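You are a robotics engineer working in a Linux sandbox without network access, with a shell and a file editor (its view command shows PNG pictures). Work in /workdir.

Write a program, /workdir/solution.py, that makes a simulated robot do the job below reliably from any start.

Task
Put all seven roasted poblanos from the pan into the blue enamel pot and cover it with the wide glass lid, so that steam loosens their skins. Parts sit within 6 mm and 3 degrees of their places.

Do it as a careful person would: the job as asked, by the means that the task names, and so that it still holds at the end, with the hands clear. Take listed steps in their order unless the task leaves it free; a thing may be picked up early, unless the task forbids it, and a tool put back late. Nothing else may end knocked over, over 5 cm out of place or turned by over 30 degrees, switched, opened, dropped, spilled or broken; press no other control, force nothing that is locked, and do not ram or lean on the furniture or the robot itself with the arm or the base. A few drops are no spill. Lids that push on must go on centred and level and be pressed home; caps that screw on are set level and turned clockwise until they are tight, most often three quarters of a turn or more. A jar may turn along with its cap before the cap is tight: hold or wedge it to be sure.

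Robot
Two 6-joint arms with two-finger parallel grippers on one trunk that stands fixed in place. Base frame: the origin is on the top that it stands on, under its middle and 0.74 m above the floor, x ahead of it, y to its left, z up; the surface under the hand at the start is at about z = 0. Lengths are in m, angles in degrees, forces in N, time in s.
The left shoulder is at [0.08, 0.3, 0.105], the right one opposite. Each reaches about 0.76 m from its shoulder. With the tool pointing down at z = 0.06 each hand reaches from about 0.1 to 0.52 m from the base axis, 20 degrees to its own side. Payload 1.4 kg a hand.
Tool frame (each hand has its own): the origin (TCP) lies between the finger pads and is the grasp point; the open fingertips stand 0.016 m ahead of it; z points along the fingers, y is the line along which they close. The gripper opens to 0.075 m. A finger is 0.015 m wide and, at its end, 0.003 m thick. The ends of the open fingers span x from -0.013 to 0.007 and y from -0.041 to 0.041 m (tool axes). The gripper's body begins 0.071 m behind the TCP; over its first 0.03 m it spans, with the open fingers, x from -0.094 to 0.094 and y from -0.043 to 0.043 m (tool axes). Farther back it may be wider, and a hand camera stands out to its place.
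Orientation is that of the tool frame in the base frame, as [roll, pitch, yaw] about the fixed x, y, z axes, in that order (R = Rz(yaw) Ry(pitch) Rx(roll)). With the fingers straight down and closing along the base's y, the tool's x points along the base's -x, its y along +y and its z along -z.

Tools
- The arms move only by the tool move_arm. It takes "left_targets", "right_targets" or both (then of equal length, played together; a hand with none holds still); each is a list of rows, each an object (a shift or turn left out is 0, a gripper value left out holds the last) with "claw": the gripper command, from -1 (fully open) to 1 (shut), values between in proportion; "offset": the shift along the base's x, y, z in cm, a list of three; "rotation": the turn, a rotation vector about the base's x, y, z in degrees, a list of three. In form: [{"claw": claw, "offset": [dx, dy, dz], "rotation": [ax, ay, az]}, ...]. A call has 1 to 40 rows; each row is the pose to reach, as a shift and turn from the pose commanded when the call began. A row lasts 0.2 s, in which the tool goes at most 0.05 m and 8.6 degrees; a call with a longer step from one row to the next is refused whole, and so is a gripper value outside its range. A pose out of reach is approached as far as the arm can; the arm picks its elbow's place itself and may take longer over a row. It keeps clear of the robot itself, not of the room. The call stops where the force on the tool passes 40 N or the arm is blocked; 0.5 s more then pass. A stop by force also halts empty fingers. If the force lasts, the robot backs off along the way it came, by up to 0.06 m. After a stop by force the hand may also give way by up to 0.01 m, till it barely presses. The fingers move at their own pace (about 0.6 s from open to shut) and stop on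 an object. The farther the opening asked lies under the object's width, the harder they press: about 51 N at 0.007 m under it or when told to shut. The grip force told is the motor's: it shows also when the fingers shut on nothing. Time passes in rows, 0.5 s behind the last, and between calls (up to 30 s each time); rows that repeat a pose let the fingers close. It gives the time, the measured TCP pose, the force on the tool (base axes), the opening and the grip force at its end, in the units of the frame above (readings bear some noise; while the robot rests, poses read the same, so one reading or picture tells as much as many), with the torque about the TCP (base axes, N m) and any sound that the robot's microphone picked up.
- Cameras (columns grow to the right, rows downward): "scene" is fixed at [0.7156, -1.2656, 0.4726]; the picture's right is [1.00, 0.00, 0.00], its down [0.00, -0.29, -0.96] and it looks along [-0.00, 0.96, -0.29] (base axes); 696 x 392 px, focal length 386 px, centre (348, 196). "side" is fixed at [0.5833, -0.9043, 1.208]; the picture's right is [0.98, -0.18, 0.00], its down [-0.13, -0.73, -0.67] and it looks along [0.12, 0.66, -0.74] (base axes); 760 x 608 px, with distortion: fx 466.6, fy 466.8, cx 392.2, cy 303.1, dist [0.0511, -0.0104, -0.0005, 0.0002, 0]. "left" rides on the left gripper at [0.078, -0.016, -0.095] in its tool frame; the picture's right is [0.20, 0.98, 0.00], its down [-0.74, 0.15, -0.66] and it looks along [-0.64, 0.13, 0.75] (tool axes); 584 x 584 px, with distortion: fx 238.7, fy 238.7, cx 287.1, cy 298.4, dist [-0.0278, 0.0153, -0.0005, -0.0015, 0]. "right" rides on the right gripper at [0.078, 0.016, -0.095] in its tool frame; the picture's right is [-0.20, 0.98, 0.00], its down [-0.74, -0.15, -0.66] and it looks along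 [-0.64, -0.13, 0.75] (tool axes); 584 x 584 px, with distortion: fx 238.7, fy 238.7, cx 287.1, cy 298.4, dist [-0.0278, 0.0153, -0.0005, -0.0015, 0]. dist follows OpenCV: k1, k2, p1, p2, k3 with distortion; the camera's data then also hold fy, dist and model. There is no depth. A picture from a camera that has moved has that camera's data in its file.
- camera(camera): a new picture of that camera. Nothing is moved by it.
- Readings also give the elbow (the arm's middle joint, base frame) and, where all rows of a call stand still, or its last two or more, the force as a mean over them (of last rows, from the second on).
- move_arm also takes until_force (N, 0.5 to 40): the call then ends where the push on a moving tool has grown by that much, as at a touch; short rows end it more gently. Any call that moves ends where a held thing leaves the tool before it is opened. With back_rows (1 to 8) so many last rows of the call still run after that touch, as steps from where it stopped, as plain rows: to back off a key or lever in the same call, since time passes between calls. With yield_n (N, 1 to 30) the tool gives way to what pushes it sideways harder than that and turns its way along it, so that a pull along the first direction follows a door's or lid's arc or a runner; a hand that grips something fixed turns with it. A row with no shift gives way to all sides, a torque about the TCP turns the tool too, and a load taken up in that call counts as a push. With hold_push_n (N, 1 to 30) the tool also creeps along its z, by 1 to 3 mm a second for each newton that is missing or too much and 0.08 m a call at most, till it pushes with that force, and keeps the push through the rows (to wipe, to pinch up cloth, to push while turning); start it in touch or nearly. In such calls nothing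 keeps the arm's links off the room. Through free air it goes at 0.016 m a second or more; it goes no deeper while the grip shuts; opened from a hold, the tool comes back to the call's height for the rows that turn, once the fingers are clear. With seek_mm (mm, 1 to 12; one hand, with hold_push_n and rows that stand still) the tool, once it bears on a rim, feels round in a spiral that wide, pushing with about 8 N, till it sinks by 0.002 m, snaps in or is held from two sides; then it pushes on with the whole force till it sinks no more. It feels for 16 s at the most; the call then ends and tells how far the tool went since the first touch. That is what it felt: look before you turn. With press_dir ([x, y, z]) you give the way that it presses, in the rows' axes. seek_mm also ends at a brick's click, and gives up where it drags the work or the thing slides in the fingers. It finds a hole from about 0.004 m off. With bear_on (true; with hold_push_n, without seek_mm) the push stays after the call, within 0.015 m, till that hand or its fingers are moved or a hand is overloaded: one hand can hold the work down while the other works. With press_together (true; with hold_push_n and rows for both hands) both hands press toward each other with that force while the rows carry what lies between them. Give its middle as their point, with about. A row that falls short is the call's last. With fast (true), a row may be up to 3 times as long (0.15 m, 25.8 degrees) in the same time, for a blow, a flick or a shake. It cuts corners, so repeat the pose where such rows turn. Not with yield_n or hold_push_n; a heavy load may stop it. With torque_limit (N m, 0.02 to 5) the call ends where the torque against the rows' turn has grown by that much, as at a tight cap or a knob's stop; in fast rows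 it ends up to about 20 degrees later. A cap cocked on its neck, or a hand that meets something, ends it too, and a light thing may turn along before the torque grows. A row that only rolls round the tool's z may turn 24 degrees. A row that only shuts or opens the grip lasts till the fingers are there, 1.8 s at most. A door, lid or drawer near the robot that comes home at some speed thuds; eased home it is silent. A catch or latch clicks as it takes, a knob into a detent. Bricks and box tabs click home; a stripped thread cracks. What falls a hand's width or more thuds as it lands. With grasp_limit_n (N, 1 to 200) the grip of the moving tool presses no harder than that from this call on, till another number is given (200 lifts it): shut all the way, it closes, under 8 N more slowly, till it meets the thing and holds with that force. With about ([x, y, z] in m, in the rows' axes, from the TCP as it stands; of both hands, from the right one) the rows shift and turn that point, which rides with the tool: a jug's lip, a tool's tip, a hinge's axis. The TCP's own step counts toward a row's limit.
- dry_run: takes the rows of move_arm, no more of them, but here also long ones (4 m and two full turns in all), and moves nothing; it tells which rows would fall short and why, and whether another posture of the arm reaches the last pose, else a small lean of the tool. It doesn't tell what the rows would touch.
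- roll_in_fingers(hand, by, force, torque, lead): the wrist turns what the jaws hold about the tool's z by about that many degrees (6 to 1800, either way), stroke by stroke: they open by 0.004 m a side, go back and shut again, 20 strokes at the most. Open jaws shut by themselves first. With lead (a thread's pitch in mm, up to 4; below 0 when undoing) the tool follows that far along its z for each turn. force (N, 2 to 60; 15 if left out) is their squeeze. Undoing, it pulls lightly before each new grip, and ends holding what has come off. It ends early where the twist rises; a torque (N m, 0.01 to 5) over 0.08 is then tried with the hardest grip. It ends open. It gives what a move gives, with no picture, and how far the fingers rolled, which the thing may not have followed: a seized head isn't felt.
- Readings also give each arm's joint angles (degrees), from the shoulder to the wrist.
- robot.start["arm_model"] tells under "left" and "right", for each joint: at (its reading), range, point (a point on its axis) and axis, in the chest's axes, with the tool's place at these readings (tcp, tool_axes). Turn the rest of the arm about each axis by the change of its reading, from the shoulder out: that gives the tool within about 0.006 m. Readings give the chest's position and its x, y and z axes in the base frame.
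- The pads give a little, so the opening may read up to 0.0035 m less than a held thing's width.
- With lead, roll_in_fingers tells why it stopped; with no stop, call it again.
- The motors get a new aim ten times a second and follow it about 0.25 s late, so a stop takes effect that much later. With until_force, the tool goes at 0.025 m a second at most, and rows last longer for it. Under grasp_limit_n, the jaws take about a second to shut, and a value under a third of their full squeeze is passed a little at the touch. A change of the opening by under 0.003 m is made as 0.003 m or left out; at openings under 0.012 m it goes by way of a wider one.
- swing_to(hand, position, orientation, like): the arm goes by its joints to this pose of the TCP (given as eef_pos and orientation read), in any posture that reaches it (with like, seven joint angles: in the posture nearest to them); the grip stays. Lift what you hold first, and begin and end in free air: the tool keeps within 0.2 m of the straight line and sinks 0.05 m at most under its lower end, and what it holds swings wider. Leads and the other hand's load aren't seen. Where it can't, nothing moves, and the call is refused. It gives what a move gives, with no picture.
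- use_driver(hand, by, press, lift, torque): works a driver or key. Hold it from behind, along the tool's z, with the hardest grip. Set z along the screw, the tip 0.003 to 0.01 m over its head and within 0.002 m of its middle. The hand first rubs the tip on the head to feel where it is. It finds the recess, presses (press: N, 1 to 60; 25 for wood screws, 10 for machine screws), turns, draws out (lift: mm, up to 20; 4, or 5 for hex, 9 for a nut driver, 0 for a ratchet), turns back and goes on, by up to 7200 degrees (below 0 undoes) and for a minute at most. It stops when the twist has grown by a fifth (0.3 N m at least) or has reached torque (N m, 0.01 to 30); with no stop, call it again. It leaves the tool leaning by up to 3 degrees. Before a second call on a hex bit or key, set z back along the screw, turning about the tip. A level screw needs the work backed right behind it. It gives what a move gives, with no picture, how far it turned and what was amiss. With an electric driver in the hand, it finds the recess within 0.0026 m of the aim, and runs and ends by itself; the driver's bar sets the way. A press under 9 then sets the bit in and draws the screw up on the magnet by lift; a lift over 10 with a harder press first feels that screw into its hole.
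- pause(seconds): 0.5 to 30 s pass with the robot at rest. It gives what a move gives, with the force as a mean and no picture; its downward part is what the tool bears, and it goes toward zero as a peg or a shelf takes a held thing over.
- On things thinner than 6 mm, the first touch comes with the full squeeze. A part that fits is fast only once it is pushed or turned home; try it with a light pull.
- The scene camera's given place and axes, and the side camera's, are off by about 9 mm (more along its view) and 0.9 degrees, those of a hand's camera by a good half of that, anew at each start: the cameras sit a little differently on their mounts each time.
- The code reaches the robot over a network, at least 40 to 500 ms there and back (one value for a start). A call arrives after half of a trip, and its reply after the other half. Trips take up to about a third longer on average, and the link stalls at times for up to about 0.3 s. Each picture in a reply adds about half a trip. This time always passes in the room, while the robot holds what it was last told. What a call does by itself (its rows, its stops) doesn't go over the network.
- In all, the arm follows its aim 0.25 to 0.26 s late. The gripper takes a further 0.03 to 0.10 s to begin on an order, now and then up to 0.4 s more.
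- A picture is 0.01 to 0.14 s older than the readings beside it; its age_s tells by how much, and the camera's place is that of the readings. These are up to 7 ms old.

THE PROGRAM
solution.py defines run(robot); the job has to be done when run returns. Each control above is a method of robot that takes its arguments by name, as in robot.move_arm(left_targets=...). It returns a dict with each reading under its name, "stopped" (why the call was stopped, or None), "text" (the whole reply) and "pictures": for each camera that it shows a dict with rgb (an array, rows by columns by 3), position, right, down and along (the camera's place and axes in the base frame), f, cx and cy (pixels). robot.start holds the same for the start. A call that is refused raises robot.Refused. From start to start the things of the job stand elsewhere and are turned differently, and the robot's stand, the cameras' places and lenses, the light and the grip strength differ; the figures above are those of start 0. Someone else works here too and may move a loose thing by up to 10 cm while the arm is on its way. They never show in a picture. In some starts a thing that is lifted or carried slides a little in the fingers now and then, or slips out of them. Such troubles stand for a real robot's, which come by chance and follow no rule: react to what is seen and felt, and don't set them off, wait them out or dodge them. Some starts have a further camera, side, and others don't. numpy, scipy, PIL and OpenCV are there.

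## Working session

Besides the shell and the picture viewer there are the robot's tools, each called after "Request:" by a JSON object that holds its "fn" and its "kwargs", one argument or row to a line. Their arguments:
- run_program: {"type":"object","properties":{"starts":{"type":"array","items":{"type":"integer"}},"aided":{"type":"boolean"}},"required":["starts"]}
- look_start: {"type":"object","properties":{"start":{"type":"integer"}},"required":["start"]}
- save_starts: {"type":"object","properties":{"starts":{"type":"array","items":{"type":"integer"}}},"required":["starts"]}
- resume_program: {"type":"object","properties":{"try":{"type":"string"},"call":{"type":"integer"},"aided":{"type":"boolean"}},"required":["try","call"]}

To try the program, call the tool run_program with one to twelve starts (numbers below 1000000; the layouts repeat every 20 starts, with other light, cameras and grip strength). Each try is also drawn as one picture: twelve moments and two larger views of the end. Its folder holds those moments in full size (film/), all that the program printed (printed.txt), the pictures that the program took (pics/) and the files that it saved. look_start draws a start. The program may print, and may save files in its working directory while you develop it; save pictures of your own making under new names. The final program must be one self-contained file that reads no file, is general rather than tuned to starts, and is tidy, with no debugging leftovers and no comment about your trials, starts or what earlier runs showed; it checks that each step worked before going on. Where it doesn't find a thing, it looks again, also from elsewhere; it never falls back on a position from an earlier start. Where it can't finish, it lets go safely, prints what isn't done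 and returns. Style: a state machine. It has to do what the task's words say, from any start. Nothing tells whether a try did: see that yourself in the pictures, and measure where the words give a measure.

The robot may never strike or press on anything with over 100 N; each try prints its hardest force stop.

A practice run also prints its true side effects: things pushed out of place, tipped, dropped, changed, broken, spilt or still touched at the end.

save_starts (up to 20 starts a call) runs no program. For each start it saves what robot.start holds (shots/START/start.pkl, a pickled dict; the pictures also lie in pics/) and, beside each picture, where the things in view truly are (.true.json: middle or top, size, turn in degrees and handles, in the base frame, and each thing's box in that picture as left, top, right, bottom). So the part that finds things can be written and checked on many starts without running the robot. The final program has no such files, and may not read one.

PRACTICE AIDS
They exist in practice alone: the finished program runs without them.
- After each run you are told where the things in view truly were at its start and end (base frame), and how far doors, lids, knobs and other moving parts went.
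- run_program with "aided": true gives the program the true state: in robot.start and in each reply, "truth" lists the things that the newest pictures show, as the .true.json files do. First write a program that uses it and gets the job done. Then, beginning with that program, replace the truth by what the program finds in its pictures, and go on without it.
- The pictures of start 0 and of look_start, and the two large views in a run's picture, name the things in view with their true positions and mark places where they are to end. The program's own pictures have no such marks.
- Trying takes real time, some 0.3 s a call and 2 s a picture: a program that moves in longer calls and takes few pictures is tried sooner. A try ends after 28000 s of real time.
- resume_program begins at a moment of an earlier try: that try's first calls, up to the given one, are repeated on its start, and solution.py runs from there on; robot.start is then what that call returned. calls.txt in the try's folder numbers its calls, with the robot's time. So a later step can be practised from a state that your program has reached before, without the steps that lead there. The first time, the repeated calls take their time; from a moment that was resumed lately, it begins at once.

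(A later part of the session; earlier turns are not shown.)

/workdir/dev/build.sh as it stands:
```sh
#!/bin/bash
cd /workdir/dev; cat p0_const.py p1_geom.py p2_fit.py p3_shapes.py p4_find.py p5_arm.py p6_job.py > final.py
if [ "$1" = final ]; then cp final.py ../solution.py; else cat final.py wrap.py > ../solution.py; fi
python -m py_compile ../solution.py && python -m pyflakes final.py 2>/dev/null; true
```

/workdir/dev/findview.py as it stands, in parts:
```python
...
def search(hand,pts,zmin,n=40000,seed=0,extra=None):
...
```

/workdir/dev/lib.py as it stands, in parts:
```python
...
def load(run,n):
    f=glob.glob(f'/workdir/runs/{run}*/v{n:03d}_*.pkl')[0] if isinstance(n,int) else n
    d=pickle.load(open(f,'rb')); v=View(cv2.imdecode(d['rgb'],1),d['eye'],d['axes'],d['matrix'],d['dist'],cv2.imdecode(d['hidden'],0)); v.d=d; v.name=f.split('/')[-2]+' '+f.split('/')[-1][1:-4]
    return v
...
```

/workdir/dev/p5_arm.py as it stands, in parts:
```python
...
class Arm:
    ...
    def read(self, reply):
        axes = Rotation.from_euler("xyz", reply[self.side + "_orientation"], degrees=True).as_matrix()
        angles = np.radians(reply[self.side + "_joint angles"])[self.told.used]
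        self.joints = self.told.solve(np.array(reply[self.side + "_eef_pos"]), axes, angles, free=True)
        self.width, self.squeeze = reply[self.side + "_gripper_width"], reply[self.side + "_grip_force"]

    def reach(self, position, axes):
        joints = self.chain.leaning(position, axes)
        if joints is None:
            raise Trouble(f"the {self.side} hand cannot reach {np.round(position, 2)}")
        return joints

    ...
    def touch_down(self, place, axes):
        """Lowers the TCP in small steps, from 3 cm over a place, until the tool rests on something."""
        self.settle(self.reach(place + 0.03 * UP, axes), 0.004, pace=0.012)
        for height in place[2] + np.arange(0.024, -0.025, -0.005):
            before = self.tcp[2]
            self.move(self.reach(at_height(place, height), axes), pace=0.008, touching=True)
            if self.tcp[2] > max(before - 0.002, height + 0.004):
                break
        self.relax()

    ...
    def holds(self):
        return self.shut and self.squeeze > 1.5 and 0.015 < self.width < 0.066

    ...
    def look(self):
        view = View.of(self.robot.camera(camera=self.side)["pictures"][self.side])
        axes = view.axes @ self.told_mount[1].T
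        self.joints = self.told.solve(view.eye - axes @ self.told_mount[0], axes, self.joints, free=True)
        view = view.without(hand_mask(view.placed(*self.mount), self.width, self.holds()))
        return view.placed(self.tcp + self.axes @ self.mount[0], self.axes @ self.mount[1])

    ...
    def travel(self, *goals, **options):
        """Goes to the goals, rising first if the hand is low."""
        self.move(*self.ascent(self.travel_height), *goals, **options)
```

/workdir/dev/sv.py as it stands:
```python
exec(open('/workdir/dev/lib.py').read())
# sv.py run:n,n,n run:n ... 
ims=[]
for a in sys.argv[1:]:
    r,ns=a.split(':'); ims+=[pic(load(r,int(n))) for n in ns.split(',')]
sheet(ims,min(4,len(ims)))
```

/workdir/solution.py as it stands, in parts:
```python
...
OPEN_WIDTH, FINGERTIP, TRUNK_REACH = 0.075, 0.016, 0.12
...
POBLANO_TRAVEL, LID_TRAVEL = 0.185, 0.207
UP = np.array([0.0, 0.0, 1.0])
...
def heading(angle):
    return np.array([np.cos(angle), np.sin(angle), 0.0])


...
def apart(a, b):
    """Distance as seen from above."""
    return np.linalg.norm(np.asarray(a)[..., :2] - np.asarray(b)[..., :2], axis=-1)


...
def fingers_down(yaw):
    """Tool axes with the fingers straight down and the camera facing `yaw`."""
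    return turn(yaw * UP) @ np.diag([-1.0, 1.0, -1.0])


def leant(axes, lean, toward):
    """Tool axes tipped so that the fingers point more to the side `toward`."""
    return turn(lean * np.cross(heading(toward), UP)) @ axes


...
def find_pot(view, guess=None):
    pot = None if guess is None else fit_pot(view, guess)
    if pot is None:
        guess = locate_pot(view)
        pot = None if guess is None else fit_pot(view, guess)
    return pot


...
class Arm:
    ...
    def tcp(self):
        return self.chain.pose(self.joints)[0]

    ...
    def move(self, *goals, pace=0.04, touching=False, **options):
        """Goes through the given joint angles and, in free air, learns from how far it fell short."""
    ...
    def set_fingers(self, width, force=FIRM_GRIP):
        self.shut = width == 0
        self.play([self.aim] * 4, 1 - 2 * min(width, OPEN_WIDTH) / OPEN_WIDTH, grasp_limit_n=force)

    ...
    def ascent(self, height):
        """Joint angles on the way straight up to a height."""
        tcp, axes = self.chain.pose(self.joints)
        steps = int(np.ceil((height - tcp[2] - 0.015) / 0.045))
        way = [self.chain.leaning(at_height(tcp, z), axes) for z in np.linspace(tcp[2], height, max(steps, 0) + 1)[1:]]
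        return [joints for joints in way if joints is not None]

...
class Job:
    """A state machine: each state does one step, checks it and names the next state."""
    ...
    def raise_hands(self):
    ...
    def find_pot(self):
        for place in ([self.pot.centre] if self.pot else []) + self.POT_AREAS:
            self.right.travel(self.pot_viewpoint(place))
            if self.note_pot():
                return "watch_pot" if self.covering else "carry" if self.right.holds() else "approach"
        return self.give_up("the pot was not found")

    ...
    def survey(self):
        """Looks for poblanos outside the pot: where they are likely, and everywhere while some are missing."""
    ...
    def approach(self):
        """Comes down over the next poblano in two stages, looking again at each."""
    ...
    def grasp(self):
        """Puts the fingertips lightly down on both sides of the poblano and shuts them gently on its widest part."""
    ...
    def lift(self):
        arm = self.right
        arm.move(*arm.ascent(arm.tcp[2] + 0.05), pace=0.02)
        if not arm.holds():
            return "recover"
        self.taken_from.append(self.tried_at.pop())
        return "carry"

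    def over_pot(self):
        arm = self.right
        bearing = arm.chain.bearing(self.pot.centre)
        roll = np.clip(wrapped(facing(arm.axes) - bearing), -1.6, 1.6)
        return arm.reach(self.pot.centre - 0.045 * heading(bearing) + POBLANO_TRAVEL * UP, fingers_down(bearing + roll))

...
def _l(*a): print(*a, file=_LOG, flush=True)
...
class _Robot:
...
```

```bash
cd /workdir/dev && cat > exp6.py <<'E'


# ======== emulated slips on the way ========
_carry = Job.carry; _D = dict(n=0, armed=True); _rng = np.random.default_rng(int(time.time() * 1000) % 100000)
def _carry2(self):
    arm = self.right
    if _D['armed'] and _D['n'] < 4:
        _D['armed'] = False; _D['n'] += 1; _ST[0] = 'emul'
        top = arm.ascent(POBLANO_TRAVEL); f = _rng.uniform(0.15, .8)
        arm.move(*top, top[-1] + f * (self.over_pot() - top[-1]), pace=.028)
        _l('STATE EMUL drop ] 0 w', arm.tcp.round(3), round(f, 2), 'r', apart(arm.tcp, self.pot.centre))
        arm.set_fingers(arm.width + .02); arm.shut = True
        return 'recover'
    return _carry(self)
Job.carry = _carry2
_release = Job.release
def _release2(self):
    _D['armed'] = True
    return _release(self)
Job.release = _release2
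Job.MOST_VISITS['recover'] = 26
E
./build.sh && cat exp6.py >> ../solution.py
```

```text
(no output)
```

Request:
{"fn": "run_program", "kwargs": {
  "starts": [3,16,2,9,12,14],
  "aided": true
}}

```text
start 3: the program ran to its end; ended at 1397 s after 720 calls; force stops 0; side effects: poblano was dropped, not set down; poblano was dropped, not set down; poblano was dropped, not set down; picture: runs/019_start3/film.png
truly, at the start (base frame, m): blue enamel pot middle [0.286, 0.088, 0.055], turned 180.0 degrees; roasted poblano middle [0.452, -0.197, 0.021], turned -156.0 degrees; roasted poblano middle [0.376, -0.182, 0.021], turned 13.0 degrees; roasted poblano middle [0.296, -0.197, 0.021], turned -159.0 degrees; roasted poblano middle [0.216, -0.197, 0.021], turned -169.0 degrees; roasted poblano middle [0.42, -0.323, 0.021], turned 28.0 degrees; roasted poblano middle [0.333, -0.339, 0.021], turned -170.0 degrees; roasted poblano middle [0.251, -0.323, 0.021], turned 23.0 degrees; wide glass lid middle [0.331, 0.428, 0.03], turned 86.0 degrees; roasting pan middle [0.335, -0.261, 0.007], turned 90.0 degrees; mill spindle middle [0.205, -0.498, 0.098], turned 90.0 degrees; spindle block middle [0.205, -0.52, 0.019], turned 90.0 degrees; crank washer middle [0.205, -0.548, 0.039], turned 90.0 degrees; clay dish middle [0.06, -0.505, 0.019], turned 90.0 degrees; nylon bush middle [0.145, -0.602, 0.012], turned 90.0 degrees
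truly, at the end (base frame, m): blue enamel pot middle [0.237, 0.145, 0.055], turned 178.0 degrees; roasted poblano middle [0.225, 0.128, 0.021], turned -118.0 degrees; roasted poblano middle [0.37, -0.176, 0.021], turned 6.0 degrees; roasted poblano middle [0.261, 0.205, 0.021], turned -116.0 degrees; roasted poblano middle [0.294, -0.097, 0.025], turned 99.0 degrees; roasted poblano middle [0.381, 0.002, 0.017], turned 114.0 degrees; roasted poblano middle [0.366, -0.161, 0.052], turned 148.0 degrees; roasted poblano middle [0.299, 0.103, 0.021], turned 25.0 degrees; wide glass lid middle [0.331, 0.428, 0.03], turned 86.0 degrees; roasting pan middle [0.335, -0.253, 0.007], turned 90.0 degrees; mill spindle middle [0.205, -0.498, 0.098], turned 90.0 degrees
stop: grasp row 1 (right hand): the held thing left t
stop: lift row 6 (right hand): the held thing left t
stop: grasp row 1 (right hand): the held thing left t
stop: lift row 7 (right hand): the held thing left t
Not done, because too many tries to approach: 3 of 7 poblanos are known to be in the pot, and it is not covered.
{'find_pot': 1, 'approach': 61, 'survey': 29, 'recover': 11, 'make_room': 2} in 3 covered False t 1396.4

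start 16: the program ran to its end; ended at 855 s after 404 calls; force stops 0; side effects: poblano was dropped, not set down; poblano was dropped, not set down; poblano was dropped, not set down; picture: runs/019_start16/film.png
truly, at the start (base frame, m): blue enamel pot middle [0.258, -0.005, 0.055], turned 175.0 degrees; roasted poblano middle [0.492, -0.279, 0.021], turned -154.0 degrees; roasted poblano middle [0.415, -0.265, 0.021], turned 14.0 degrees; roasted poblano middle [0.336, -0.282, 0.021], turned -157.0 degrees; roasted poblano middle [0.256, -0.284, 0.021], turned -167.0 degrees; roasted poblano middle [0.463, -0.406, 0.021], turned 29.0 degrees; roasted poblano middle [0.376, -0.423, 0.021], turned -168.0 degrees; roasted poblano middle [0.293, -0.41, 0.021], turned 24.0 degrees; wide glass lid middle [0.365, 0.323, 0.03], turned 95.0 degrees; roasting pan middle [0.377, -0.346, 0.007], turned 91.0 degrees; mill spindle middle [0.255, -0.598, 0.098], turned 90.0 degrees; spindle block middle [0.255, -0.62, 0.019], turned 90.0 degrees; crank washer middle [0.255, -0.648, 0.039], turned 90.0 degrees; slotted divider middle [0.319, 0.27, -0.31], turned 90.0 degrees; clay dish middle [0.11, -0.605, 0.019], turned 90.0 degrees; slotted divider middle [0.283, 0.27, -0.31], turned 90.0 degrees
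truly, at the end (base frame, m): blue enamel pot middle [0.23, 0.024, 0.055], turned 176.0 degrees; roasted poblano middle [0.161, 0.032, 0.021], turned -121.0 degrees; roasted poblano middle [0.261, -0.029, 0.025], turned -89.0 degrees; roasted poblano middle [0.249, 0.042, 0.021], turned -120.0 degrees; roasted poblano middle [0.311, 0.015, 0.025], turned -171.0 degrees; roasted poblano middle [0.198, 0.097, 0.021], turned 141.0 degrees; roasted poblano middle [0.185, -0.046, 0.021], turned 49.0 degrees; roasted poblano middle [0.277, 0.089, 0.016], turned -58.0 degrees; wide glass lid middle [0.23, 0.025, 0.132], turned 30.0 degrees; roasting pan middle [0.375, -0.333, 0.007], turned 90.0 degrees; mill spindle middle [0.255, -0.598, 0.098], turned 90.0 degrees
stop: grasp row 1 (right hand): the held thing left t
{'find_pot': 1, 'approach': 25, 'survey': 30, 'recover': 6, 'make_room': 1, 'find_lid': 1, 'take_lid': 1, 'seat_lid': 1} in 7 covered True t 853.9

start 2: the program ran to its end; ended at 541 s after 276 calls; force stops 0; side effects: poblano was dropped, not set down; poblano was dropped, not set down; poblano was dropped, not set down; poblano was dropped, not set down; picture: runs/019_start2/film.png
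truly, at the start (base frame, m): blue enamel pot middle [0.35, -0.02, 0.055], turned 165.0 degrees; roasted poblano middle [0.492, -0.3, 0.021], turned -157.0 degrees; roasted poblano middle [0.416, -0.282, 0.021], turned 11.0 degrees; roasted poblano middle [0.336, -0.295, 0.021], turned -160.0 degrees; roasted poblano middle [0.257, -0.293, 0.021], turned -170.0 degrees; roasted poblano middle [0.456, -0.425, 0.021], turned 26.0 degrees; roasted poblano middle [0.369, -0.438, 0.021], turned -171.0 degrees; roasted poblano middle [0.287, -0.42, 0.021], turned 21.0 degrees; wide glass lid middle [0.37, 0.327, 0.03], turned 90.0 degrees; roasting pan middle [0.374, -0.361, 0.007], turned 88.0 degrees; mill spindle middle [0.255, -0.598, 0.098], turned 90.0 degrees; spindle block middle [0.255, -0.62, 0.019], turned 90.0 degrees; slotted divider middle [0.319, 0.27, -0.31], turned 90.0 degrees; slotted divider middle [0.283, 0.27, -0.31], turned 90.0 degrees; clay dish middle [0.11, -0.605, 0.019], turned 90.0 degrees; corn husk tamale middle [0.301, -0.152, -0.284], turned 90.0 degrees
truly, at the end (base frame, m): blue enamel pot middle [0.3, 0.039, 0.055], turned 167.0 degrees; roasted poblano middle [0.306, -0.041, 0.026], turned -26.0 degrees; roasted poblano middle [0.306, 0.019, 0.027], turned -151.0 degrees; roasted poblano middle [0.362, -0.039, 0.017], turned -142.0 degrees; roasted poblano middle [0.243, -0.055, 0.025], turned 44.0 degrees; roasted poblano middle [0.262, 0.088, 0.021], turned 108.0 degrees; roasted poblano middle [0.337, 0.105, 0.021], turned -116.0 degrees; roasted poblano middle [0.244, 0.017, 0.021], turned 101.0 degrees; wide glass lid middle [0.301, 0.039, 0.132], turned 34.0 degrees; roasting pan middle [0.374, -0.36, 0.007], turned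 88.0 degrees
{'find_pot': 1, 'approach': 18, 'survey': 20, 'recover': 4, 'make_room': 2, 'find_lid': 1, 'take_lid': 1, 'seat_lid': 1} in 7 covered True t 540.4

start 9: the program ran to its end; ended at 1012 s after 550 calls; force stops 0; side effects: poblano was dropped, not set down; poblano was dropped, not set down; picture: runs/019_start9/film.png
truly, at the start (base frame, m): blue enamel pot middle [0.4, -0.02, 0.055], turned 165.0 degrees; roasted poblano middle [0.541, -0.293, 0.021], turned -156.0 degrees; roasted poblano middle [0.465, -0.277, 0.021], turned 13.0 degrees; roasted poblano middle [0.385, -0.292, 0.021], turned -159.0 degrees; roasted poblano middle [0.305, -0.292, 0.021], turned -169.0 degrees; roasted poblano middle [0.508, -0.419, 0.021], turned 28.0 degrees; roasted poblano middle [0.422, -0.434, 0.021], turned -170.0 degrees; roasted poblano middle [0.339, -0.419, 0.021], turned 23.0 degrees; wide glass lid middle [0.437, 0.326, 0.03], turned 95.0 degrees; roasting pan middle [0.424, -0.357, 0.007], turned 90.0 degrees; mill spindle middle [0.305, -0.598, 0.098], turned 90.0 degrees; spindle block middle [0.305, -0.62, 0.019], turned 90.0 degrees; crank washer middle [0.305, -0.648, 0.039], turned 90.0 degrees; clay dish middle [0.16, -0.605, 0.019], turned 90.0 degrees; slotted divider middle [0.369, 0.27, -0.31], turned 90.0 degrees; slotted divider middle [0.333, 0.27, -0.31], turned 90.0 degrees
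truly, at the end (base frame, m): blue enamel pot middle [0.355, 0.043, 0.055], turned 165.0 degrees; roasted poblano middle [0.428, 0.122, 0.025], turned -144.0 degrees; roasted poblano middle [0.299, 0.032, 0.021], turned 55.0 degrees; roasted poblano middle [0.406, 0.022, 0.016], turned 102.0 degrees; roasted poblano middle [0.364, -0.002, 0.021], turned -129.0 degrees; roasted poblano middle [0.28, 0.101, 0.019], turned 143.0 degrees; roasted poblano middle [0.348, 0.09, 0.026], turned -63.0 degrees; roasted poblano middle [0.414, 0.075, 0.021], turned 61.0 degrees; wide glass lid middle [0.355, 0.043, 0.132], turned 51.0 degrees; roasting pan middle [0.423, -0.364, 0.007], turned 92.0 degrees
{'find_pot': 1, 'approach': 39, 'survey': 32, 'recover': 13, 'make_room': 2, 'find_lid': 1, 'take_lid': 1, 'seat_lid': 1} in 7 covered True t 1011.3

start 12: the program ran to its end; ended at 985 s after 531 calls; force stops 0; side effects: poblano on the floor; poblano was dropped, not set down; poblano was dropped, not set down; poblano was dropped, not set down; picture: runs/019_start12/film.png
truly, at the start (base frame, m): blue enamel pot middle [0.337, 0.084, 0.055], turned 169.0 degrees; roasted poblano middle [0.497, -0.194, 0.021], turned -154.0 degrees; roasted poblano middle [0.421, -0.181, 0.021], turned 14.0 degrees; roasted poblano middle [0.341, -0.198, 0.021], turned -157.0 degrees; roasted poblano middle [0.262, -0.2, 0.021], turned -167.0 degrees; roasted poblano middle [0.468, -0.322, 0.021], turned 29.0 degrees; roasted poblano middle [0.382, -0.339, 0.021], turned -168.0 degrees; roasted poblano middle [0.299, -0.326, 0.021], turned 24.0 degrees; wide glass lid middle [0.364, 0.423, 0.03], turned 94.0 degrees; roasting pan middle [0.382, -0.261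, 0.007], turned 91.0 degrees; mill spindle middle [0.255, -0.498, 0.098], turned 90.0 degrees; spindle block middle [0.255, -0.52, 0.019], turned 90.0 degrees; clay dish middle [0.11, -0.505, 0.019], turned 90.0 degrees; nylon bush middle [0.195, -0.602, 0.012], turned 90.0 degrees; wing nut middle [0.275, -0.65, 0.01], turned -170.0 degrees; feed worm middle [0.205, -0.665, 0.017], turned 90.0 degrees
truly, at the end (base frame, m): blue enamel pot middle [0.315, 0.109, 0.055], turned 168.0 degrees; roasted poblano middle [0.393, 0.132, 0.016], turned -2.0 degrees; roasted poblano middle [0.363, 0.179, 0.021], turned 127.0 degrees; roasted poblano middle [0.35, 0.063, 0.016], turned 102.0 degrees; roasted poblano middle [0.289, 0.049, 0.019], turned -148.0 degrees; roasted poblano middle [0.249, 0.106, 0.021], turned 91.0 degrees; roasted poblano middle [0.696, -0.202, -0.723], turned -46.0 degrees; roasted poblano middle [0.281, 0.155, 0.021], turned -121.0 degrees; wide glass lid middle [0.315, 0.109, 0.132], turned 33.0 degrees; roasting pan middle [0.384, -0.266, 0.007], turned 91.0 degrees; mill spindle middle [0.255, -0.498, 0.098], turned 90.0 degrees
Not done, because no further poblano was found: 6 of 7 poblanos are known to be in the pot, and it is covered.
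{'find_pot': 1, 'approach': 41, 'survey': 46, 'recover': 16, 'make_room': 1, 'find_lid': 1, 'take_lid': 1, 'seat_lid': 1} in 6 covered True t 984.6

start 14: the program ran to its end; ended at 763 s after 442 calls; force stops 0; side effects: poblano was dropped, not set down; poblano was dropped, not set down; poblano was dropped, not set down; poblano was dropped, not set down; picture: runs/019_start14/film.png
truly, at the start (base frame, m): blue enamel pot middle [0.35, 0.08, 0.055], turned 165.0 degrees; roasted poblano middle [0.497, -0.205, 0.021], turned -158.0 degrees; roasted poblano middle [0.422, -0.186, 0.021], turned 10.0 degrees; roasted poblano middle [0.341, -0.197, 0.021], turned -161.0 degrees; roasted poblano middle [0.262, -0.193, 0.021], turned -171.0 degrees; roasted poblano middle [0.459, -0.33, 0.021], turned 25.0 degrees; roasted poblano middle [0.372, -0.341, 0.021], turned -172.0 degrees; roasted poblano middle [0.29, -0.321, 0.021], turned 20.0 degrees; wide glass lid middle [0.401, 0.422, 0.03], turned 86.0 degrees; roasting pan middle [0.377, -0.263, 0.007], turned 87.0 degrees; mill spindle middle [0.255, -0.498, 0.098], turned 90.0 degrees; spindle block middle [0.255, -0.52, 0.019], turned 90.0 degrees; clay dish middle [0.11, -0.505, 0.019], turned 90.0 degrees; nylon bush middle [0.195, -0.602, 0.012], turned 90.0 degrees; wing nut middle [0.275, -0.65, 0.01], turned -170.0 degrees; feed worm middle [0.205, -0.665, 0.017], turned 90.0 degrees
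truly, at the end (base frame, m): blue enamel pot middle [0.335, 0.105, 0.055], turned 164.0 degrees; roasted poblano middle [0.433, 0.126, 0.026], turned 171.0 degrees; roasted poblano middle [0.32, 0.197, 0.016], turned 117.0 degrees; roasted poblano middle [0.276, 0.079, 0.021], turned -159.0 degrees; roasted poblano middle [0.338, 0.023, 0.025], turned -148.0 degrees; roasted poblano middle [0.289, 0.157, 0.023], turned -114.0 degrees; roasted poblano middle [0.385, 0.07, 0.021], turned -132.0 degrees; roasted poblano middle [0.374, 0.155, 0.021], turned -42.0 degrees; wide glass lid middle [0.334, 0.105, 0.132], turned 32.0 degrees; roasting pan middle [0.378, -0.263, 0.007], turned 87.0 degrees
stop: carry row 20 (right hand): the held thing left 
{'find_pot': 1, 'approach': 38, 'survey': 24, 'recover': 14, 'make_room': 1, 'find_lid': 1, 'take_lid': 1, 'seat_lid': 1} in 7 covered True t 762.5
```

```bash
cd /workdir/dev && python summ.py 019 | cut -c1-1500; cat > track.py <<'E'
import re,glob,sys,pickle,numpy as np
run=glob.glob('/workdir/runs/'+sys.argv[1]+'*')[0]; prev=None; acts=[]; st=''
for l in open(run+'/dev.log'):
    if l.startswith('STATE'):
        st=l.split()[1]; first=True
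        if st=='lift': w=l.split(); acts.append('w'+w[w.index('w')+1])
    if 'DRAW' in l: acts.append('DRAW')
    if st in('EMUL','make_room','grasp','release') and first and ('move' in l or st=='EMUL'):
        m=re.search(r'goal \[(.*?)\].*lean (\S+) roll (\S+)',l); acts.append(st+('(%s l%s)'%(' '.join(m.group(1).split()[:2]),m.group(2)) if m and st=='grasp' else '')); first=False
    if l.strip().startswith('look'):
        d=pickle.load(open(glob.glob(run+'/v%03d_*'%int(l.split()[1]))[0],'rb'))
        if not d['truth'] or st=='carry' or st=='inspect_pot': continue
        c=d['pot']
        if c is None: continue
        o=['%.0f,%.0f,z%.0f'%tuple(np.array(t['centre'])*1e3) for t in d['truth'] if 'pobl' in t['name'] and apart_(t['centre'],c)>.14] if (apart_:=lambda a,b:np.hypot(a[0]-b[0],a[1]-b[1])) else 0
        if acts: print(l.split()[1],' '.join(acts),'|',' '.join(o)); acts=[]
E
python track.py 019_start3; python track.py 019_start12
```

```text
019_start12 find_pot s G480/9.9(r+1) recover s G478/9.1(r+1) z36 s G485/10.5(r+1) (thud) recover s G478/9.9(r+0) z52 regrasp(r+0) recover s G485/10.7(r+0) recover s s s G466/12.5(r+0) z57 regrasp(r+0) recover s regrasp(r+0) recover s G490/11.2(r+0) recover s regrasp(r+0) recover s make_room EXC Trouble('the right hand cannot reach [ 0.51 -0.08  0.1 ]') recover s s regrasp(r+0) recover s G475/8.4(r+0) z64 EXC Trouble('the right hand cannot reach [ 0.51 -0.08  0.06]') recover s DRAW regrasp(r+0) recover s DRAW regrasp(r+0) recover s regrasp(r+0) recover s regrasp(r+0) recover s DRAW (thud) regrasp(r+0) recover s s s s s s s s s s s s s s s s s s s s s s s s s s watch_pot find_lid take_lid watch_pot seat_lid R R R R R check_cover R
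019_start14 find_pot s G488/10.6(r-2) (thud) recover s G490/10.8(r-4) z38 regrasp(r-4) recover s regrasp(r-4) recover s regrasp(r-4) recover s regrasp(r-4) recover s G496/10.7(r-3) recover s G486/10.9(r-2) z54 G464/12.5(r-2) (thud) recover s s regrasp(r-2) recover s regrasp(r-2) recover s regrasp(r-2) recover s regrasp(r-2) recover s DRAW G515/7.8(r-2) z66 G460/10.7(r-2) (thud) recover s DRAW G490/11.2(r-2) <<row 20 (right hand): the held thing le>> recover s s regrasp(r-2) recover s DRAW G473/8.5(r-2) z90 s s s make_room s G488/10.3(r-2) z82 s s s watch_pot find_lid take_lid watch_pot seat_lid R R R R check_cover R
019_start16 find_pot s G498/11.0(r-0) recover s G483/9.7(r-1) z34 G330/8.3(r-0) (thud) recover s s G491/9.1(r-1) z56 G491/10.0(r-1) recover s G485/9.8(r-1) z83 s G488/9.3(r-1) (thud) recover s G486/9.1(r-1) z75 s G491/7.7(r-0) recover s DRAW <<row 1 (right hand): the held thing lef>> regrasp(r-0) recover s make_room s DRAW G490/9.4(r-0) z86 s s s s s s s s s s s s s s s s G281/11.6(r-1) z73 s s s watch_pot find_lid take_lid watch_pot seat_lid R R R R check_cover R
019_start2 find_pot s G483/10.8(r-0) recover s G485/10.8(r-1) z47 G475/9.0(r-0) recover s G475/9.7(r+0) z53 G488/11.7(r+0) (thud) recover s s G483/11.1(r+0) z47 G483/10.5(r+0) (thud) recover s s s s s s s s s s make_room s make_room s G480/10.8(r+0) z28 s s s watch_pot find_lid take_lid watch_pot seat_lid R R R R check_cover R
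019_start3 find_pot s G486/10.7(r+0) (thud) recover s G490/11.1(r+0) z57 G470/11.8(r+0) (thud) recover s G490/10.6(r+0) z37 G483/11.4(r+0) (thud) recover s <<row 1 (right hand): the held thing lef>> regrasp(r+0) recover s s F14! G490/10.1(r-0) z68 s s s DRAW G416/9.3(r-0) <<row 6 (right hand): the held thing lef>> recover s DRAW regrasp(r-0) recover s DRAW regrasp(r-0) recover s make_room s DRAW <<row 1 (right hand): the held thing lef>> regrasp(r-0) recover s G445/7.5(r+0) <<row 7 (right hand): the held thing lef>> recover s DRAW regrasp(r+0) recover s make_room s DRAW F14! regrasp(r+0) recover s s s s s s s s s s s s
019_start9 find_pot s G467/11.3(r-0) (thud) recover s G481/9.5(r-0) z52 s G490/10.2(r-0) (thud) recover s G493/10.7(r-1) z50 G490/10.9(r-0) (thud) recover s G487/10.6(r-0) z50 G455/8.4(r-0) (thud) recover s s s G490/10.2(r-0) z55 s s s s s regrasp(r-0) recover s s s s s s DRAW regrasp(r-0) recover s make_room regrasp(r-0) recover s regrasp(r-0) recover s regrasp(r-0) recover s regrasp(r-0) recover s regrasp(r-0) recover s DRAW regrasp(r-0) recover s regrasp(r-0) recover s make_room G478/9.8(r-1) z67 s s DRAW G476/9.0(r-1) z67 s s s watch_pot find_lid take_lid watch_pot seat_lid R R R R R check_cover R
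8 grasp(0.331 -0.347 l0) w0.0486 EMUL | 452,-197,z21 373,-181,z21 296,-197,z21 216,-197,z21 420,-323,z21 369,-163,z52 251,-323,z21
13 grasp(0.297 -0.201 l0) w0.049 release | 452,-197,z21 373,-181,z21 217,-197,z21 420,-323,z21 369,-163,z52 251,-323,z21
16 grasp(0.418 -0.317 l0) w0.047 EMUL | 452,-197,z21 373,-181,z21 217,-197,z21 395,-78,z17 369,-163,z52 251,-323,z21
21 grasp(0.455 -0.202 l0) w0.049 release | 373,-181,z21 217,-197,z21 395,-78,z17 369,-163,z52 251,-323,z21
24 grasp(0.216 -0.204 l0) w0.0483 EMUL | 373,-181,z21 295,-103,z24 395,-78,z17 369,-163,z52 251,-323,z21
31 grasp(0.388 -0.084 l34) | 370,-176,z21 294,-97,z25 392,-67,z17 365,-160,z52 251,-317,z21
45 grasp(0.249 -0.315 l0) w0.049 release | 370,-176,z21 294,-97,z25 392,-67,z17 365,-162,z52
54 grasp(0.381 -0.07 l35) DRAW w0.0416 | 370,-176,z21 294,-97,z25 399,-56,z17 365,-162,z52
58 grasp(0.388 -0.054 l34) DRAW | 370,-176,z21 294,-97,z25 412,-40,z17 365,-162,z52
62 grasp(0.399 -0.039 l35) DRAW | 370,-176,z21 294,-97,z25 409,-41,z17 365,-162,z52
64 make_room | 370,-176,z21 294,-97,z25 409,-41,z17 365,-162,z52
76 grasp(0.396 -0.035 l10) DRAW | 370,-176,z21 294,-97,z25 393,-25,z17 366,-161,z52
80 grasp(0.383 -0.034 l15) w0.0445 | 370,-176,z21 294,-97,z25 393,-31,z17 366,-161,z52
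85 grasp(0.383 -0.031 l26) DRAW | 370,-176,z21 294,-97,z25 385,-19,z17 366,-161,z52
96 make_room | 370,-176,z21 294,-97,z25 385,-19,z17 366,-161,z52
107 grasp(0.374 -0.027 l16) DRAW | 370,-176,z21 294,-97,z25 381,2,z17 366,-161,z52
8 grasp(0.344 -0.201 l0) w0.048 EMUL | 497,-194,z21 421,-181,z21 262,-200,z21 468,-321,z21 382,-339,z21 299,-326,z21
13 grasp(0.423 -0.175 l12) w0.0478 release | 497,-194,z21 262,-200,z21 468,-321,z21 382,-339,z21 299,-326,z21
17 grasp(0.385 -0.339 l0) w0.0485 EMUL | 497,-194,z21 262,-200,z21 468,-321,z21 495,-45,z17 299,-326,z21
22 grasp(0.468 -0.31 l0) w0.0478 release | 497,-194,z21 262,-200,z21 495,-45,z17 299,-326,z21
25 grasp(0.501 -0.045 l36) | 498,-194,z21 262,-200,z21 495,-44,z17 299,-326,z21
29 grasp(0.5 -0.199 l0) w0.0485 EMUL | 478,-83,z12 262,-200,z21 496,-42,z17 299,-326,z21
39 grasp(0.296 -0.33 l0) w0.0466 release | 478,-83,z12 262,-200,z21 496,-42,z17
42 grasp(0.459 -0.098 l12) | 483,-82,z12 263,-201,z21 497,-39,z17
46 grasp(0.472 -0.107 l11) | 483,-82,z12 263,-201,z21 497,-39,z17
50 grasp(0.263 -0.224 l0) w0.049 EMUL | 483,-82,z12 497,-39,z17
61 grasp(0.502 -0.038 l35) | 483,-82,z12 497,-39,z17
64 make_room | 483,-82,z12 497,-39,z17
72 grasp(0.468 -0.099 l11) | 483,-82,z12 497,-39,z17
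78 grasp(0.47 -0.106 l11) w0.0475 release | 497,-38,z17
84 grasp(0.495 -0.059 l27) DRAW | 512,-19,z17
91 grasp(0.517 -0.02 l37) DRAW | 552,-1,z17
95 grasp(0.557 0. l35) | 552,-1,z17
99 grasp(0.557 -0. l35) | 552,-1,z17
103 grasp(0.556 -0.001 l35) DRAW | 696,-202,z-723
```

```bash
cd /workdir/dev && cat > gl.py <<'E'
import re,glob,sys
run=glob.glob('/workdir/runs/'+sys.argv[1]+'*')[0]
B=open(run+'/dev.log').read().split('STATE ')
for i,b in enumerate(B):
    if b.startswith('grasp') and not B[i+1].startswith('lift'):
        n=re.findall(r'look (\d+)',B[i-1])[-1]
        M=re.findall(r'goal \[(.*?)\] err \[(.*?)\] lean (\S+) roll (\S+) w (\S+) F \[(.*?)\]',b.split('DRAW')[0])
        td=[m for k,m in enumerate(M) if k==len(M)-1 or float(M[k+1][0].split()[2])>float(m[0].split()[2])+.001][0]
        w=B[i+1].split('\n')[0].split()
        print('v'+n,'DRAW' if 'DRAW' in b else '', 'td',' '.join(td[0].split()),'| err',' '.join(td[1].split()),'| lean',td[2],'roll',td[3],'F',td[5],'n',len(M),'then w',w[w.index('w')+1], 'STOP' if 'STOPPED' in b else '')
E
for s in 12 14 9 3; do echo $s; python gl.py 019_start$s; done
```

```text
12
v23  td 0.5 -0.045 0.043 | err 7.1 3.2 7.7 | lean 35 roll 75 F 0.8, -0.3, 2.3 n 4 then w 0.0746 
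v40  td 0.459 -0.098 0.021 | err 0.8 1.4 9. | lean 10 roll 9 F -0.9, -0.7, 5.5 n 10 then w 0.0 
v44  td 0.472 -0.107 0.051 | err 2.6 1.9 5.3 | lean 11 roll 19 F 5.7, 1.3, 1.0 n 3 then w 0.0749 
v59  td 0.502 -0.038 0.053 | err 0.7 1.5 4. | lean 35 roll 81 F 10.4, 2.3, 0.8 n 2 then w 0.0749 
v70  td 0.468 -0.099 0.046 | err 1. 0.4 4.5 | lean 11 roll 20 F 3.0, 0.1, 0.6 n 4 then w 0.0749 
v82 DRAW td 0.495 -0.059 0.037 | err 1.4 1.7 5.9 | lean 26 roll -114 F -0.1, -0.4, 2.6 n 7 then w 0.0002 
v89 DRAW td 0.517 -0.02 0.018 | err 2.7 -0.6 12. | lean 35 roll 83 F -3.2, -0.8, 4.9 n 10 then w 0.0 
v93  td 0.557 0. 0.053 | err 0.6 1.2 6.9 | lean 35 roll 105 F 3.0, -0.1, 0.4 n 2 then w 0.0749 
v97  td 0.557 -0. 0.043 | err 3.3 2.1 6.5 | lean 35 roll 105 F 7.4, 1.3, 1.7 n 4 then w 0.0749 
v101 DRAW td 0.556 -0.001 0.038 | err 1.8 1.5 6. | lean 35 roll 105 F 1.3, 0.0, 1.4 n 7 then w 0.0 
14
v14  td 0.46 -0.237 0.04 | err 2.6 0.2 6.1 | lean 12 roll -101 F 1.8, 2.1, 9.4 n 3 then w 0.0749 
v18  td 0.462 -0.243 0.044 | err 0.7 -0.9 4.3 | lean 0 roll -97 F 4.4, 0.1, 2.1 n 2 then w 0.075 
v22  td 0.46 -0.24 0.04 | err 1. -0.9 5.7 | lean 12 roll -102 F 2.5, 1.2, 8.2 n 3 then w 0.0749 
v26  td 0.46 -0.241 0.039 | err 1.7 0.3 6.6 | lean 0 roll -96 F 1.2, 1.6, 8.7 n 3 then w 0.0749 
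v43  td 0.461 -0.24 0.039 | err -0. 0.6 7.7 | lean 0 roll -96 F 0.0, 1.2, 8.1 n 3 then w 0.0747 
v47  td 0.46 -0.24 0.039 | err 1.4 -0.1 7.3 | lean 0 roll -96 F 1.5, 2.3, 8.7 n 3 then w 0.0747 
v51  td 0.461 -0.24 0.039 | err 0.7 0.5 7.4 | lean 0 roll -96 F 0.3, 1.8, 8.2 n 3 then w 0.0747 
v55  td 0.461 -0.239 0.039 | err 1. -0.2 7.5 | lean 0 roll -96 F -0.4, 0.3, 7.0 n 3 then w 0.0747 
v72  td 0.507 -0.188 0.039 | err 2. 0.7 4.7 | lean 0 roll 72 F 5.4, -0.1, 1.7 n 3 then w 0.0747 
9
v46  td 0.487 -0.196 0.043 | err 0.6 0.6 5. | lean 26 roll 39 F -8.8, -0.6, -2.3 n 7 then w 0.0751 
v60 DRAW td 0.484 -0.202 0.033 | err -0.5 2.7 6.6 | lean 26 roll 38 F 0.5, 0.1, 2.8 n 6 then w 0.0 
v68  td 0.543 -0.176 0.035 | err 1.7 1.1 5.2 | lean 24 roll -37 F 4.5, -0.9, 5.8 n 4 then w 0.0748 
v73  td 0.541 -0.175 0.035 | err 0.1 0.9 6.4 | lean 12 roll -27 F 8.8, 2.2, 5.9 n 4 then w 0.0748 
v78  td 0.542 -0.176 0.035 | err 6.1 2.2 5.4 | lean 24 roll -38 F 1.0, -1.4, 4.2 n 4 then w 0.0748 
v83  td 0.54 -0.176 0.035 | err 0.3 1.1 5.3 | lean 12 roll -27 F 0.8, -1.5, 5.7 n 4 then w 0.0748 
v90  td 0.541 -0.176 0.035 | err 1.1 1.7 7.1 | lean 12 roll -27 F 9.9, 2.3, 3.3 n 4 then w 0.0748 
v95 DRAW td 0.546 -0.176 0.005 | err 2.9 1.8 10.3 | lean 24 roll -38 F 3.2, -1.1, 7.7 n 10 then w 0.0 
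v104  td 0.49 -0.162 0.037 | err 0.1 -1.5 5. | lean 26 roll -35 F -0.1, -0.2, 3.5 n 5 then w 0.0 
3
v29  td 0.388 -0.084 0.018 | err -1.9 0.7 11.1 | lean 35 roll 35 F 0.7, -0.3, 4.3 n 9 then w 0.0067 STOP
v56 DRAW td 0.388 -0.054 0.016 | err -0.3 -1.1 5.9 | lean 34 roll 58 F 2.2, 0.9, 5.8 n 8 then w 0.0 
v60 DRAW td 0.399 -0.039 0.018 | err 0.2 1.4 8.2 | lean 35 roll 47 F 2.6, 0.0, 3.9 n 10 then w 0.0006 
v74 DRAW td 0.396 -0.035 0.016 | err -0.9 1.4 7.9 | lean 10 roll 16 F 3.5, 1.7, 8.0 n 10 then w 0.0144 STOP
v83 DRAW td 0.383 -0.031 0.018 | err 0.2 1. 6. | lean 26 roll 40 F 2.0, 0.2, 6.0 n 9 then w 0.0 
v105 DRAW td 0.374 -0.027 0.017 | err 1.1 -0.9 6.8 | lean 16 roll 31 F -0.2, 0.0, 4.9 n 11 then w 0.0 
```

```bash
cd /workdir/dev && python - <<'E'
s=open('p5_arm.py').read()
s=s.replace('''            if self.tcp[2] > max(before - 0.002, height + 0.004):
                break
''','''            if self.tcp[2] > max(before - 0.002, height + (0.004 if self.support > 3.5 else 0.009)):
                break
''')
s=s.replace('''        self.width, self.squeeze = reply[self.side + "_gripper_width"], reply[self.side + "_grip_force"]
''','''        self.width, self.squeeze = reply[self.side + "_gripper_width"], reply[self.side + "_grip_force"]
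        self.support = reply[self.side + "_ft_force"][2]
''')
open('p5_arm.py','w').write(s)
E
cat > exp7.py <<'E'


# ---- experiment: leaning grasps
def run(robot):
    global _JOB, plan_grasp
    job = _JOB = Job(_Robot(robot)); arm = job.right
    job.raise_hands(); job.find_pot(); job.survey(); allp = sorted(job.waiting, key=lambda p: p.centre[0])[2:]
    for i, (lean, end) in enumerate([(34, 0), (34, 1), (-34, 0), (-34, 1), (24, 0), (24, 1), (34, 0), (34, 1), (-34, 0), (-34, 1)]):
        def plan_grasp(arm, p, others, pot):
            yaw = p.angle if np.cos(p.angle) > 0 else p.angle + np.pi
            return p.centre + 0.003 * heading(p.angle), leant(fingers_down(yaw), np.radians(lean), yaw)
        k = i % len(allp) if lean > 0 else i % 2
        job.waiting = [allp[k]]; job.tried_at = []
        try:
            if job.approach() != 'grasp': print(i, 'no grasp'); continue
            t = allp[k] = job.target
            tr = lambda: min([x for x in _TRUTH[0] if 'poblano' in x['name']], key=lambda x: apart(x['centre'], t.centre))['centre']
            c0 = np.array(tr()); r = job.grasp(); z = arm.tcp[2]; w = arm.width; tcp = arm.tcp
            arm.look(); c1 = np.array(tr()); r2 = job.lift() if r == 'lift' else '-'
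            print(i, 'lean', lean, 'stem', 'fwd' if np.cos(t.angle) > 0 else 'back', 'est-true', ((t.centre - c0) * 1e3).round(), 'tcp-true', ((tcp - c0) * 1e3).round(), 'z %.0f' % (z * 1e3), 'w', w, 'moved', ((c1 - c0) * 1e3).round(), r, r2)
            if arm.holds(): arm.move(arm.reach(tcp + .003 * UP, job.plan[1]), pace=.02)
            arm.set_fingers(OPEN_WIDTH); arm.travel()
        except Trouble as e: print(i, lean, e); arm.set_fingers(OPEN_WIDTH); arm.travel()
E
./build.sh && cat exp7.py >> ../solution.py
```

```text
(no output)
```

Request:
{"fn": "run_program", "kwargs": {
  "starts": [12,3],
  "aided": true
}}

```text
start 12: the program ran to its end; ended at 403 s after 206 calls; force stops 1, the hardest at 42 N; side effects: none; picture: runs/020_start12/film.png
truly, at the start (base frame, m): blue enamel pot middle [0.337, 0.084, 0.055], turned 169.0 degrees; roasted poblano middle [0.497, -0.194, 0.021], turned -154.0 degrees; roasted poblano middle [0.421, -0.181, 0.021], turned 14.0 degrees; roasted poblano middle [0.341, -0.198, 0.021], turned -157.0 degrees; roasted poblano middle [0.262, -0.2, 0.021], turned -167.0 degrees; roasted poblano middle [0.468, -0.322, 0.021], turned 29.0 degrees; roasted poblano middle [0.382, -0.339, 0.021], turned -168.0 degrees; roasted poblano middle [0.299, -0.326, 0.021], turned 24.0 degrees; wide glass lid middle [0.364, 0.423, 0.03], turned 94.0 degrees; roasting pan middle [0.382, -0.261, 0.007], turned 91.0 degrees; mill spindle middle [0.255, -0.498, 0.098], turned 90.0 degrees; spindle block middle [0.255, -0.52, 0.019], turned 90.0 degrees; clay dish middle [0.11, -0.505, 0.019], turned 90.0 degrees; nylon bush middle [0.195, -0.602, 0.012], turned 90.0 degrees; wing nut middle [0.275, -0.65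, 0.01], turned -170.0 degrees; feed worm middle [0.205, -0.665, 0.017], turned 90.0 degrees
truly, at the end (base frame, m): blue enamel pot middle [0.337, 0.084, 0.055], turned 169.0 degrees; roasted poblano middle [0.497, -0.194, 0.021], turned -150.0 degrees; roasted poblano middle [0.42, -0.18, 0.021], turned 19.0 degrees; roasted poblano middle [0.342, -0.194, 0.021], turned -165.0 degrees; roasted poblano middle [0.262, -0.2, 0.021], turned -162.0 degrees; roasted poblano middle [0.472, -0.324, 0.021], turned 33.0 degrees; roasted poblano middle [0.38, -0.335, 0.021], turned -169.0 degrees; roasted poblano middle [0.299, -0.325, 0.021], turned 29.0 degrees; wide glass lid middle [0.364, 0.423, 0.03], turned 94.0 degrees; roasting pan middle [0.382, -0.261, 0.007], turned 91.0 degrees; mill spindle middle [0.255, -0.498, 0.098], turned 90.0 degrees; spindle block middle [0.255, -0.52, 0.019], turned 90.0 degrees; crank washer middle [0.255, -0.548, 0.039], turned 90.0 degrees; clay dish middle [0.11, -0.505, 0.019], turned 90.0 degrees; nylon bush middle [0.195, -0.602, 0.012], turned 90.0 degrees; wing nut middle [0.275, -0.65, 0.01], turned -170.0 degrees
stop: lift row 5 (right hand): the held thing left t
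0 34 stopped in row 5 (right hand): the held thing left the tool; the commanded pose is now the measured one
1 lean 34 stem fwd est-true [  0. -15.  -1.] tcp-true [  0. -11.   1.] z 22 w 0.0494 moved [1. 1. 0.] lift carry
2 no grasp
3 lean -34 stem back est-true [ 3. -9. -1.] tcp-true [  2. -14.   9.] z 30 w 0.048 moved [2. 1. 0.] lift carry
4 lean 24 stem back est-true [ -1. -25.  -1.] tcp-true [ -2. -28.  -2.] z 19 w 0.0492 moved [0. 1. 0.] lift carry
5 lean 24 stem back est-true [ -1. -17.  -1.] tcp-true [ -1. -20.   0.] z 21 w 0.0494 moved [1. 0. 0.] lift carry
6 lean 34 stem fwd est-true [ -5. -11.  -1.] tcp-true [-2.  0.  4.] z 25 w 0.0475 moved [-1.  0.  0.] lift carry
7 no grasp
stop: grasp row 6 (right hand): the force on the tool
8 -34 stopped in row 6 (right hand): the force on the tool passed its limit at 42 N (the readings are from after the stop); the commanded pose is now the measured one
9 lean -34 stem back est-true [ 3. -8. -1.] tcp-true [ -2. -19.   5.] z 26 w 0.0485 moved [0. 0. 0.] lift carry

start 3: the program ran to its end; ended at 283 s after 151 calls; force stops 0; side effects: none; picture: runs/020_start3/film.png
truly, at the start (base frame, m): blue enamel pot middle [0.286, 0.088, 0.055], turned 180.0 degrees; roasted poblano middle [0.452, -0.197, 0.021], turned -156.0 degrees; roasted poblano middle [0.376, -0.182, 0.021], turned 13.0 degrees; roasted poblano middle [0.296, -0.197, 0.021], turned -159.0 degrees; roasted poblano middle [0.216, -0.197, 0.021], turned -169.0 degrees; roasted poblano middle [0.42, -0.323, 0.021], turned 28.0 degrees; roasted poblano middle [0.333, -0.339, 0.021], turned -170.0 degrees; roasted poblano middle [0.251, -0.323, 0.021], turned 23.0 degrees; wide glass lid middle [0.331, 0.428, 0.03], turned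 86.0 degrees; roasting pan middle [0.335, -0.261, 0.007], turned 90.0 degrees; mill spindle middle [0.205, -0.498, 0.098], turned 90.0 degrees; spindle block middle [0.205, -0.52, 0.019], turned 90.0 degrees; crank washer middle [0.205, -0.548, 0.039], turned 90.0 degrees; clay dish middle [0.06, -0.505, 0.019], turned 90.0 degrees; nylon bush middle [0.145, -0.602, 0.012], turned 90.0 degrees
truly, at the end (base frame, m): blue enamel pot middle [0.283, 0.102, 0.055], turned 177.0 degrees; roasted poblano middle [0.453, -0.198, 0.021], turned -151.0 degrees; roasted poblano middle [0.375, -0.183, 0.021], turned 22.0 degrees; roasted poblano middle [0.3, -0.187, 0.021], turned -138.0 degrees; roasted poblano middle [0.217, -0.197, 0.021], turned -164.0 degrees; roasted poblano middle [0.421, -0.325, 0.021], turned 32.0 degrees; roasted poblano middle [0.331, -0.336, 0.021], turned -164.0 degrees; roasted poblano middle [0.249, -0.324, 0.021], turned 27.0 degrees; wide glass lid middle [0.331, 0.428, 0.03], turned 86.0 degrees; roasting pan middle [0.336, -0.262, 0.007], turned 90.0 degrees; mill spindle middle [0.205, -0.498, 0.098], turned 90.0 degrees; spindle block middle [0.205, -0.52, 0.019], turned 90.0 degrees; crank washer middle [0.205, -0.548, 0.039], turned 90.0 degrees; clay dish middle [0.06, -0.505, 0.019], turned 90.0 degrees; nylon bush middle [0.145, -0.602, 0.012], turned 90.0 degrees; feed worm middle [0.155, -0.665, 0.017], turned 90.0 degrees
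stop: lift row 5 (right hand): the held thing left t
0 34 stopped in row 5 (right hand): the held thing left the tool; the commanded pose is now the measured one
1 34 the right hand cannot reach [ 0.32 -0.4   0.09]
2 lean -34 stem back est-true [-5.  6. -1.] tcp-true [ 8. 16. 23.] z 44 w 0.0749 moved [0. 0. 0.] recover -
3 lean -34 stem back est-true [-1.  0. -1.] tcp-true [-3. -6.  3.] z 24 w 0.0477 moved [ 1. -1.  0.] lift carry
4 no grasp
5 24 the right hand cannot reach [ 0.3  -0.17  0.1 ]
6 34 the right hand cannot reach [ 0.33 -0.39  0.09]
7 lean 34 stem fwd est-true [ -8. -13.  -1.] tcp-true [-6. -2.  2.] z 23 w 0.0445 moved [-3.  0.  0.] lift carry
stop: grasp row 1 (right hand): the held thing left t
8 -34 stopped in row 1 (right hand): the held thing left the tool; the commanded pose is now the measured one
9 lean -34 stem back est-true [-2.  0. -1.] tcp-true [-2. -5.  2.] z 23 w 0.0477 moved [1. 0. 0.] lift carry
```

```bash
cd /workdir/dev && grep -E "STATE (approach|survey)|find_pobl|look" ../runs/019_start3/dev.log | sed -n '/look 111/,$p' | cut -c1-150 | sed 's/ t [0-9].*//' | head -70; python sv.py 019_start3:112,113,114,115,116,117
```

```text
   look 111 right
      find_poblanos (0.373 0.006 175 m0.92) (0.295 -0.090 90 m0.71) (0.361 -0.132 290 m0.70)
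   look 112 right
      find_poblanos (0.375 -0.000 175 m0.90) (0.289 -0.092 80 m0.83) (0.355 -0.126 250 m0.73)
   look 113 right
      find_poblanos (0.373 0.006 175 m0.92) (0.295 -0.090 90 m0.73) (0.361 -0.132 290 m0.70)
   look 114 right
      find_poblanos (0.375 0.002 175 m0.90) (0.289 -0.092 80 m0.84) (0.355 -0.126 250 m0.73)
STATE approach
   look 115 right
      find_poblanos (0.291 -0.090 75 m0.83) (0.357 -0.170 100 m0.78) (0.377 -0.000 175 m0.63) (0.389 -0.128 310 m0.70)
   look 116 right
      find_poblanos (0.361 -0.002 50 m0.74) (0.355 -0.160 235 m0.64) (0.305 -0.080 150 m0.63) (0.417 -0.108 295 m0.53)
   look 117 right
      find_poblanos (0.375 0.002 175 m0.88) (0.311 -0.078 155 m0.59) (0.367 -0.146 305 m0.52)
   look 118 right
      find_poblanos (0.373 0.004 175 m0.91) (0.295 -0.090 90 m0.71) (0.359 -0.132 290 m0.68)
   look 119 right
      find_poblanos (0.371 0.008 175 m0.90) (0.353 -0.102 100 m0.52)
   look 120 right
      find_poblanos (0.375 0.002 175 m0.90) (0.289 -0.092 80 m0.84) (0.355 -0.126 250 m0.72)
   look 121 right
      find_poblanos (0.373 0.006 175 m0.92) (0.295 -0.088 90 m0.70) (0.361 -0.132 290 m0.70)
STATE approach
   look 122 right
      find_poblanos (0.367 -0.152 295 m0.76) (0.297 -0.100 80 m0.54)
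   look 123 right
      find_poblanos (0.297 -0.098 80 m0.87) (0.373 -0.186 310 m0.71)
   look 124 right
      find_poblanos (0.367 -0.154 295 m0.75) (0.297 -0.100 80 m0.45)
   look 125 right
      find_poblanos (0.297 -0.098 80 m0.87) (0.373 -0.188 310 m0.70)
   look 126 right
      find_poblanos (0.365 -0.152 295 m0.77) (0.297 -0.100 80 m0.41)
   look 127 right
      find_poblanos (0.297 -0.096 80 m0.89) (0.375 -0.188 310 m0.70)
   look 128 right
      find_poblanos (0.365 -0.152 295 m0.76)
STATE approach
STATE survey
   look 129 right
      find_poblanos (0.376 -0.160 305 m0.70) (0.294 -0.108 70 m0.40)
STATE approach
   look 130 right
      find_poblanos (0.296 -0.100 80 m0.77) (0.374 -0.186 310 m0.70)
   look 131 right
      find_poblanos (0.366 -0.152 295 m0.88) (0.392 -0.200 210 m0.70)
   look 132 right
      find_poblanos (0.294 -0.094 80 m0.81) (0.356 -0.176 110 m0.66)
   look 133 right
      find_poblanos (0.376 -0.172 75 m0.68) (0.308 -0.086 160 m0.67)
   look 134 right
      find_poblanos (0.376 -0.138 135 m0.69) (0.294 -0.092 80 m0.57)
   look 135 right
      find_poblanos (0.304 -0.086 150 m0.74) (0.370 -0.172 85 m0.71)
   look 136 right
      find_poblanos (0.366 -0.128 305 m0.67) (0.378 -0.012 180 m0.42)
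STATE approach
STATE survey
   look 137 right
      find_poblanos (0.378 0.004 175 m0.95) (0.296 -0.092 95 m0.85) (0.370 -0.174 85 m0.75) (0.058 -0.268 305 m0.53) (-0.000 0.018 85 m0.41)
STATE approach
   look 138 right
      find_poblanos (0.374 0.004 175 m0.91) (0.360 -0.130 290 m0.68) (0.296 -0.088 90 m0.57)
   look 139 right
      find_poblanos (0.372 0.008 175 m0.90) (0.352 -0.102 100 m0.51)
   look 140 right
      find_poblanos (0.376 0.000 175 m0.90) (0.288 -0.092 80 m0.84) (0.354 -0.126 250 m0.75)
   look 141 right
      find_poblanos (0.374 0.006 175 m0.92) (0.296 -0.088 90 m0.67) (0.360 -0.130 290 m0.68)
```

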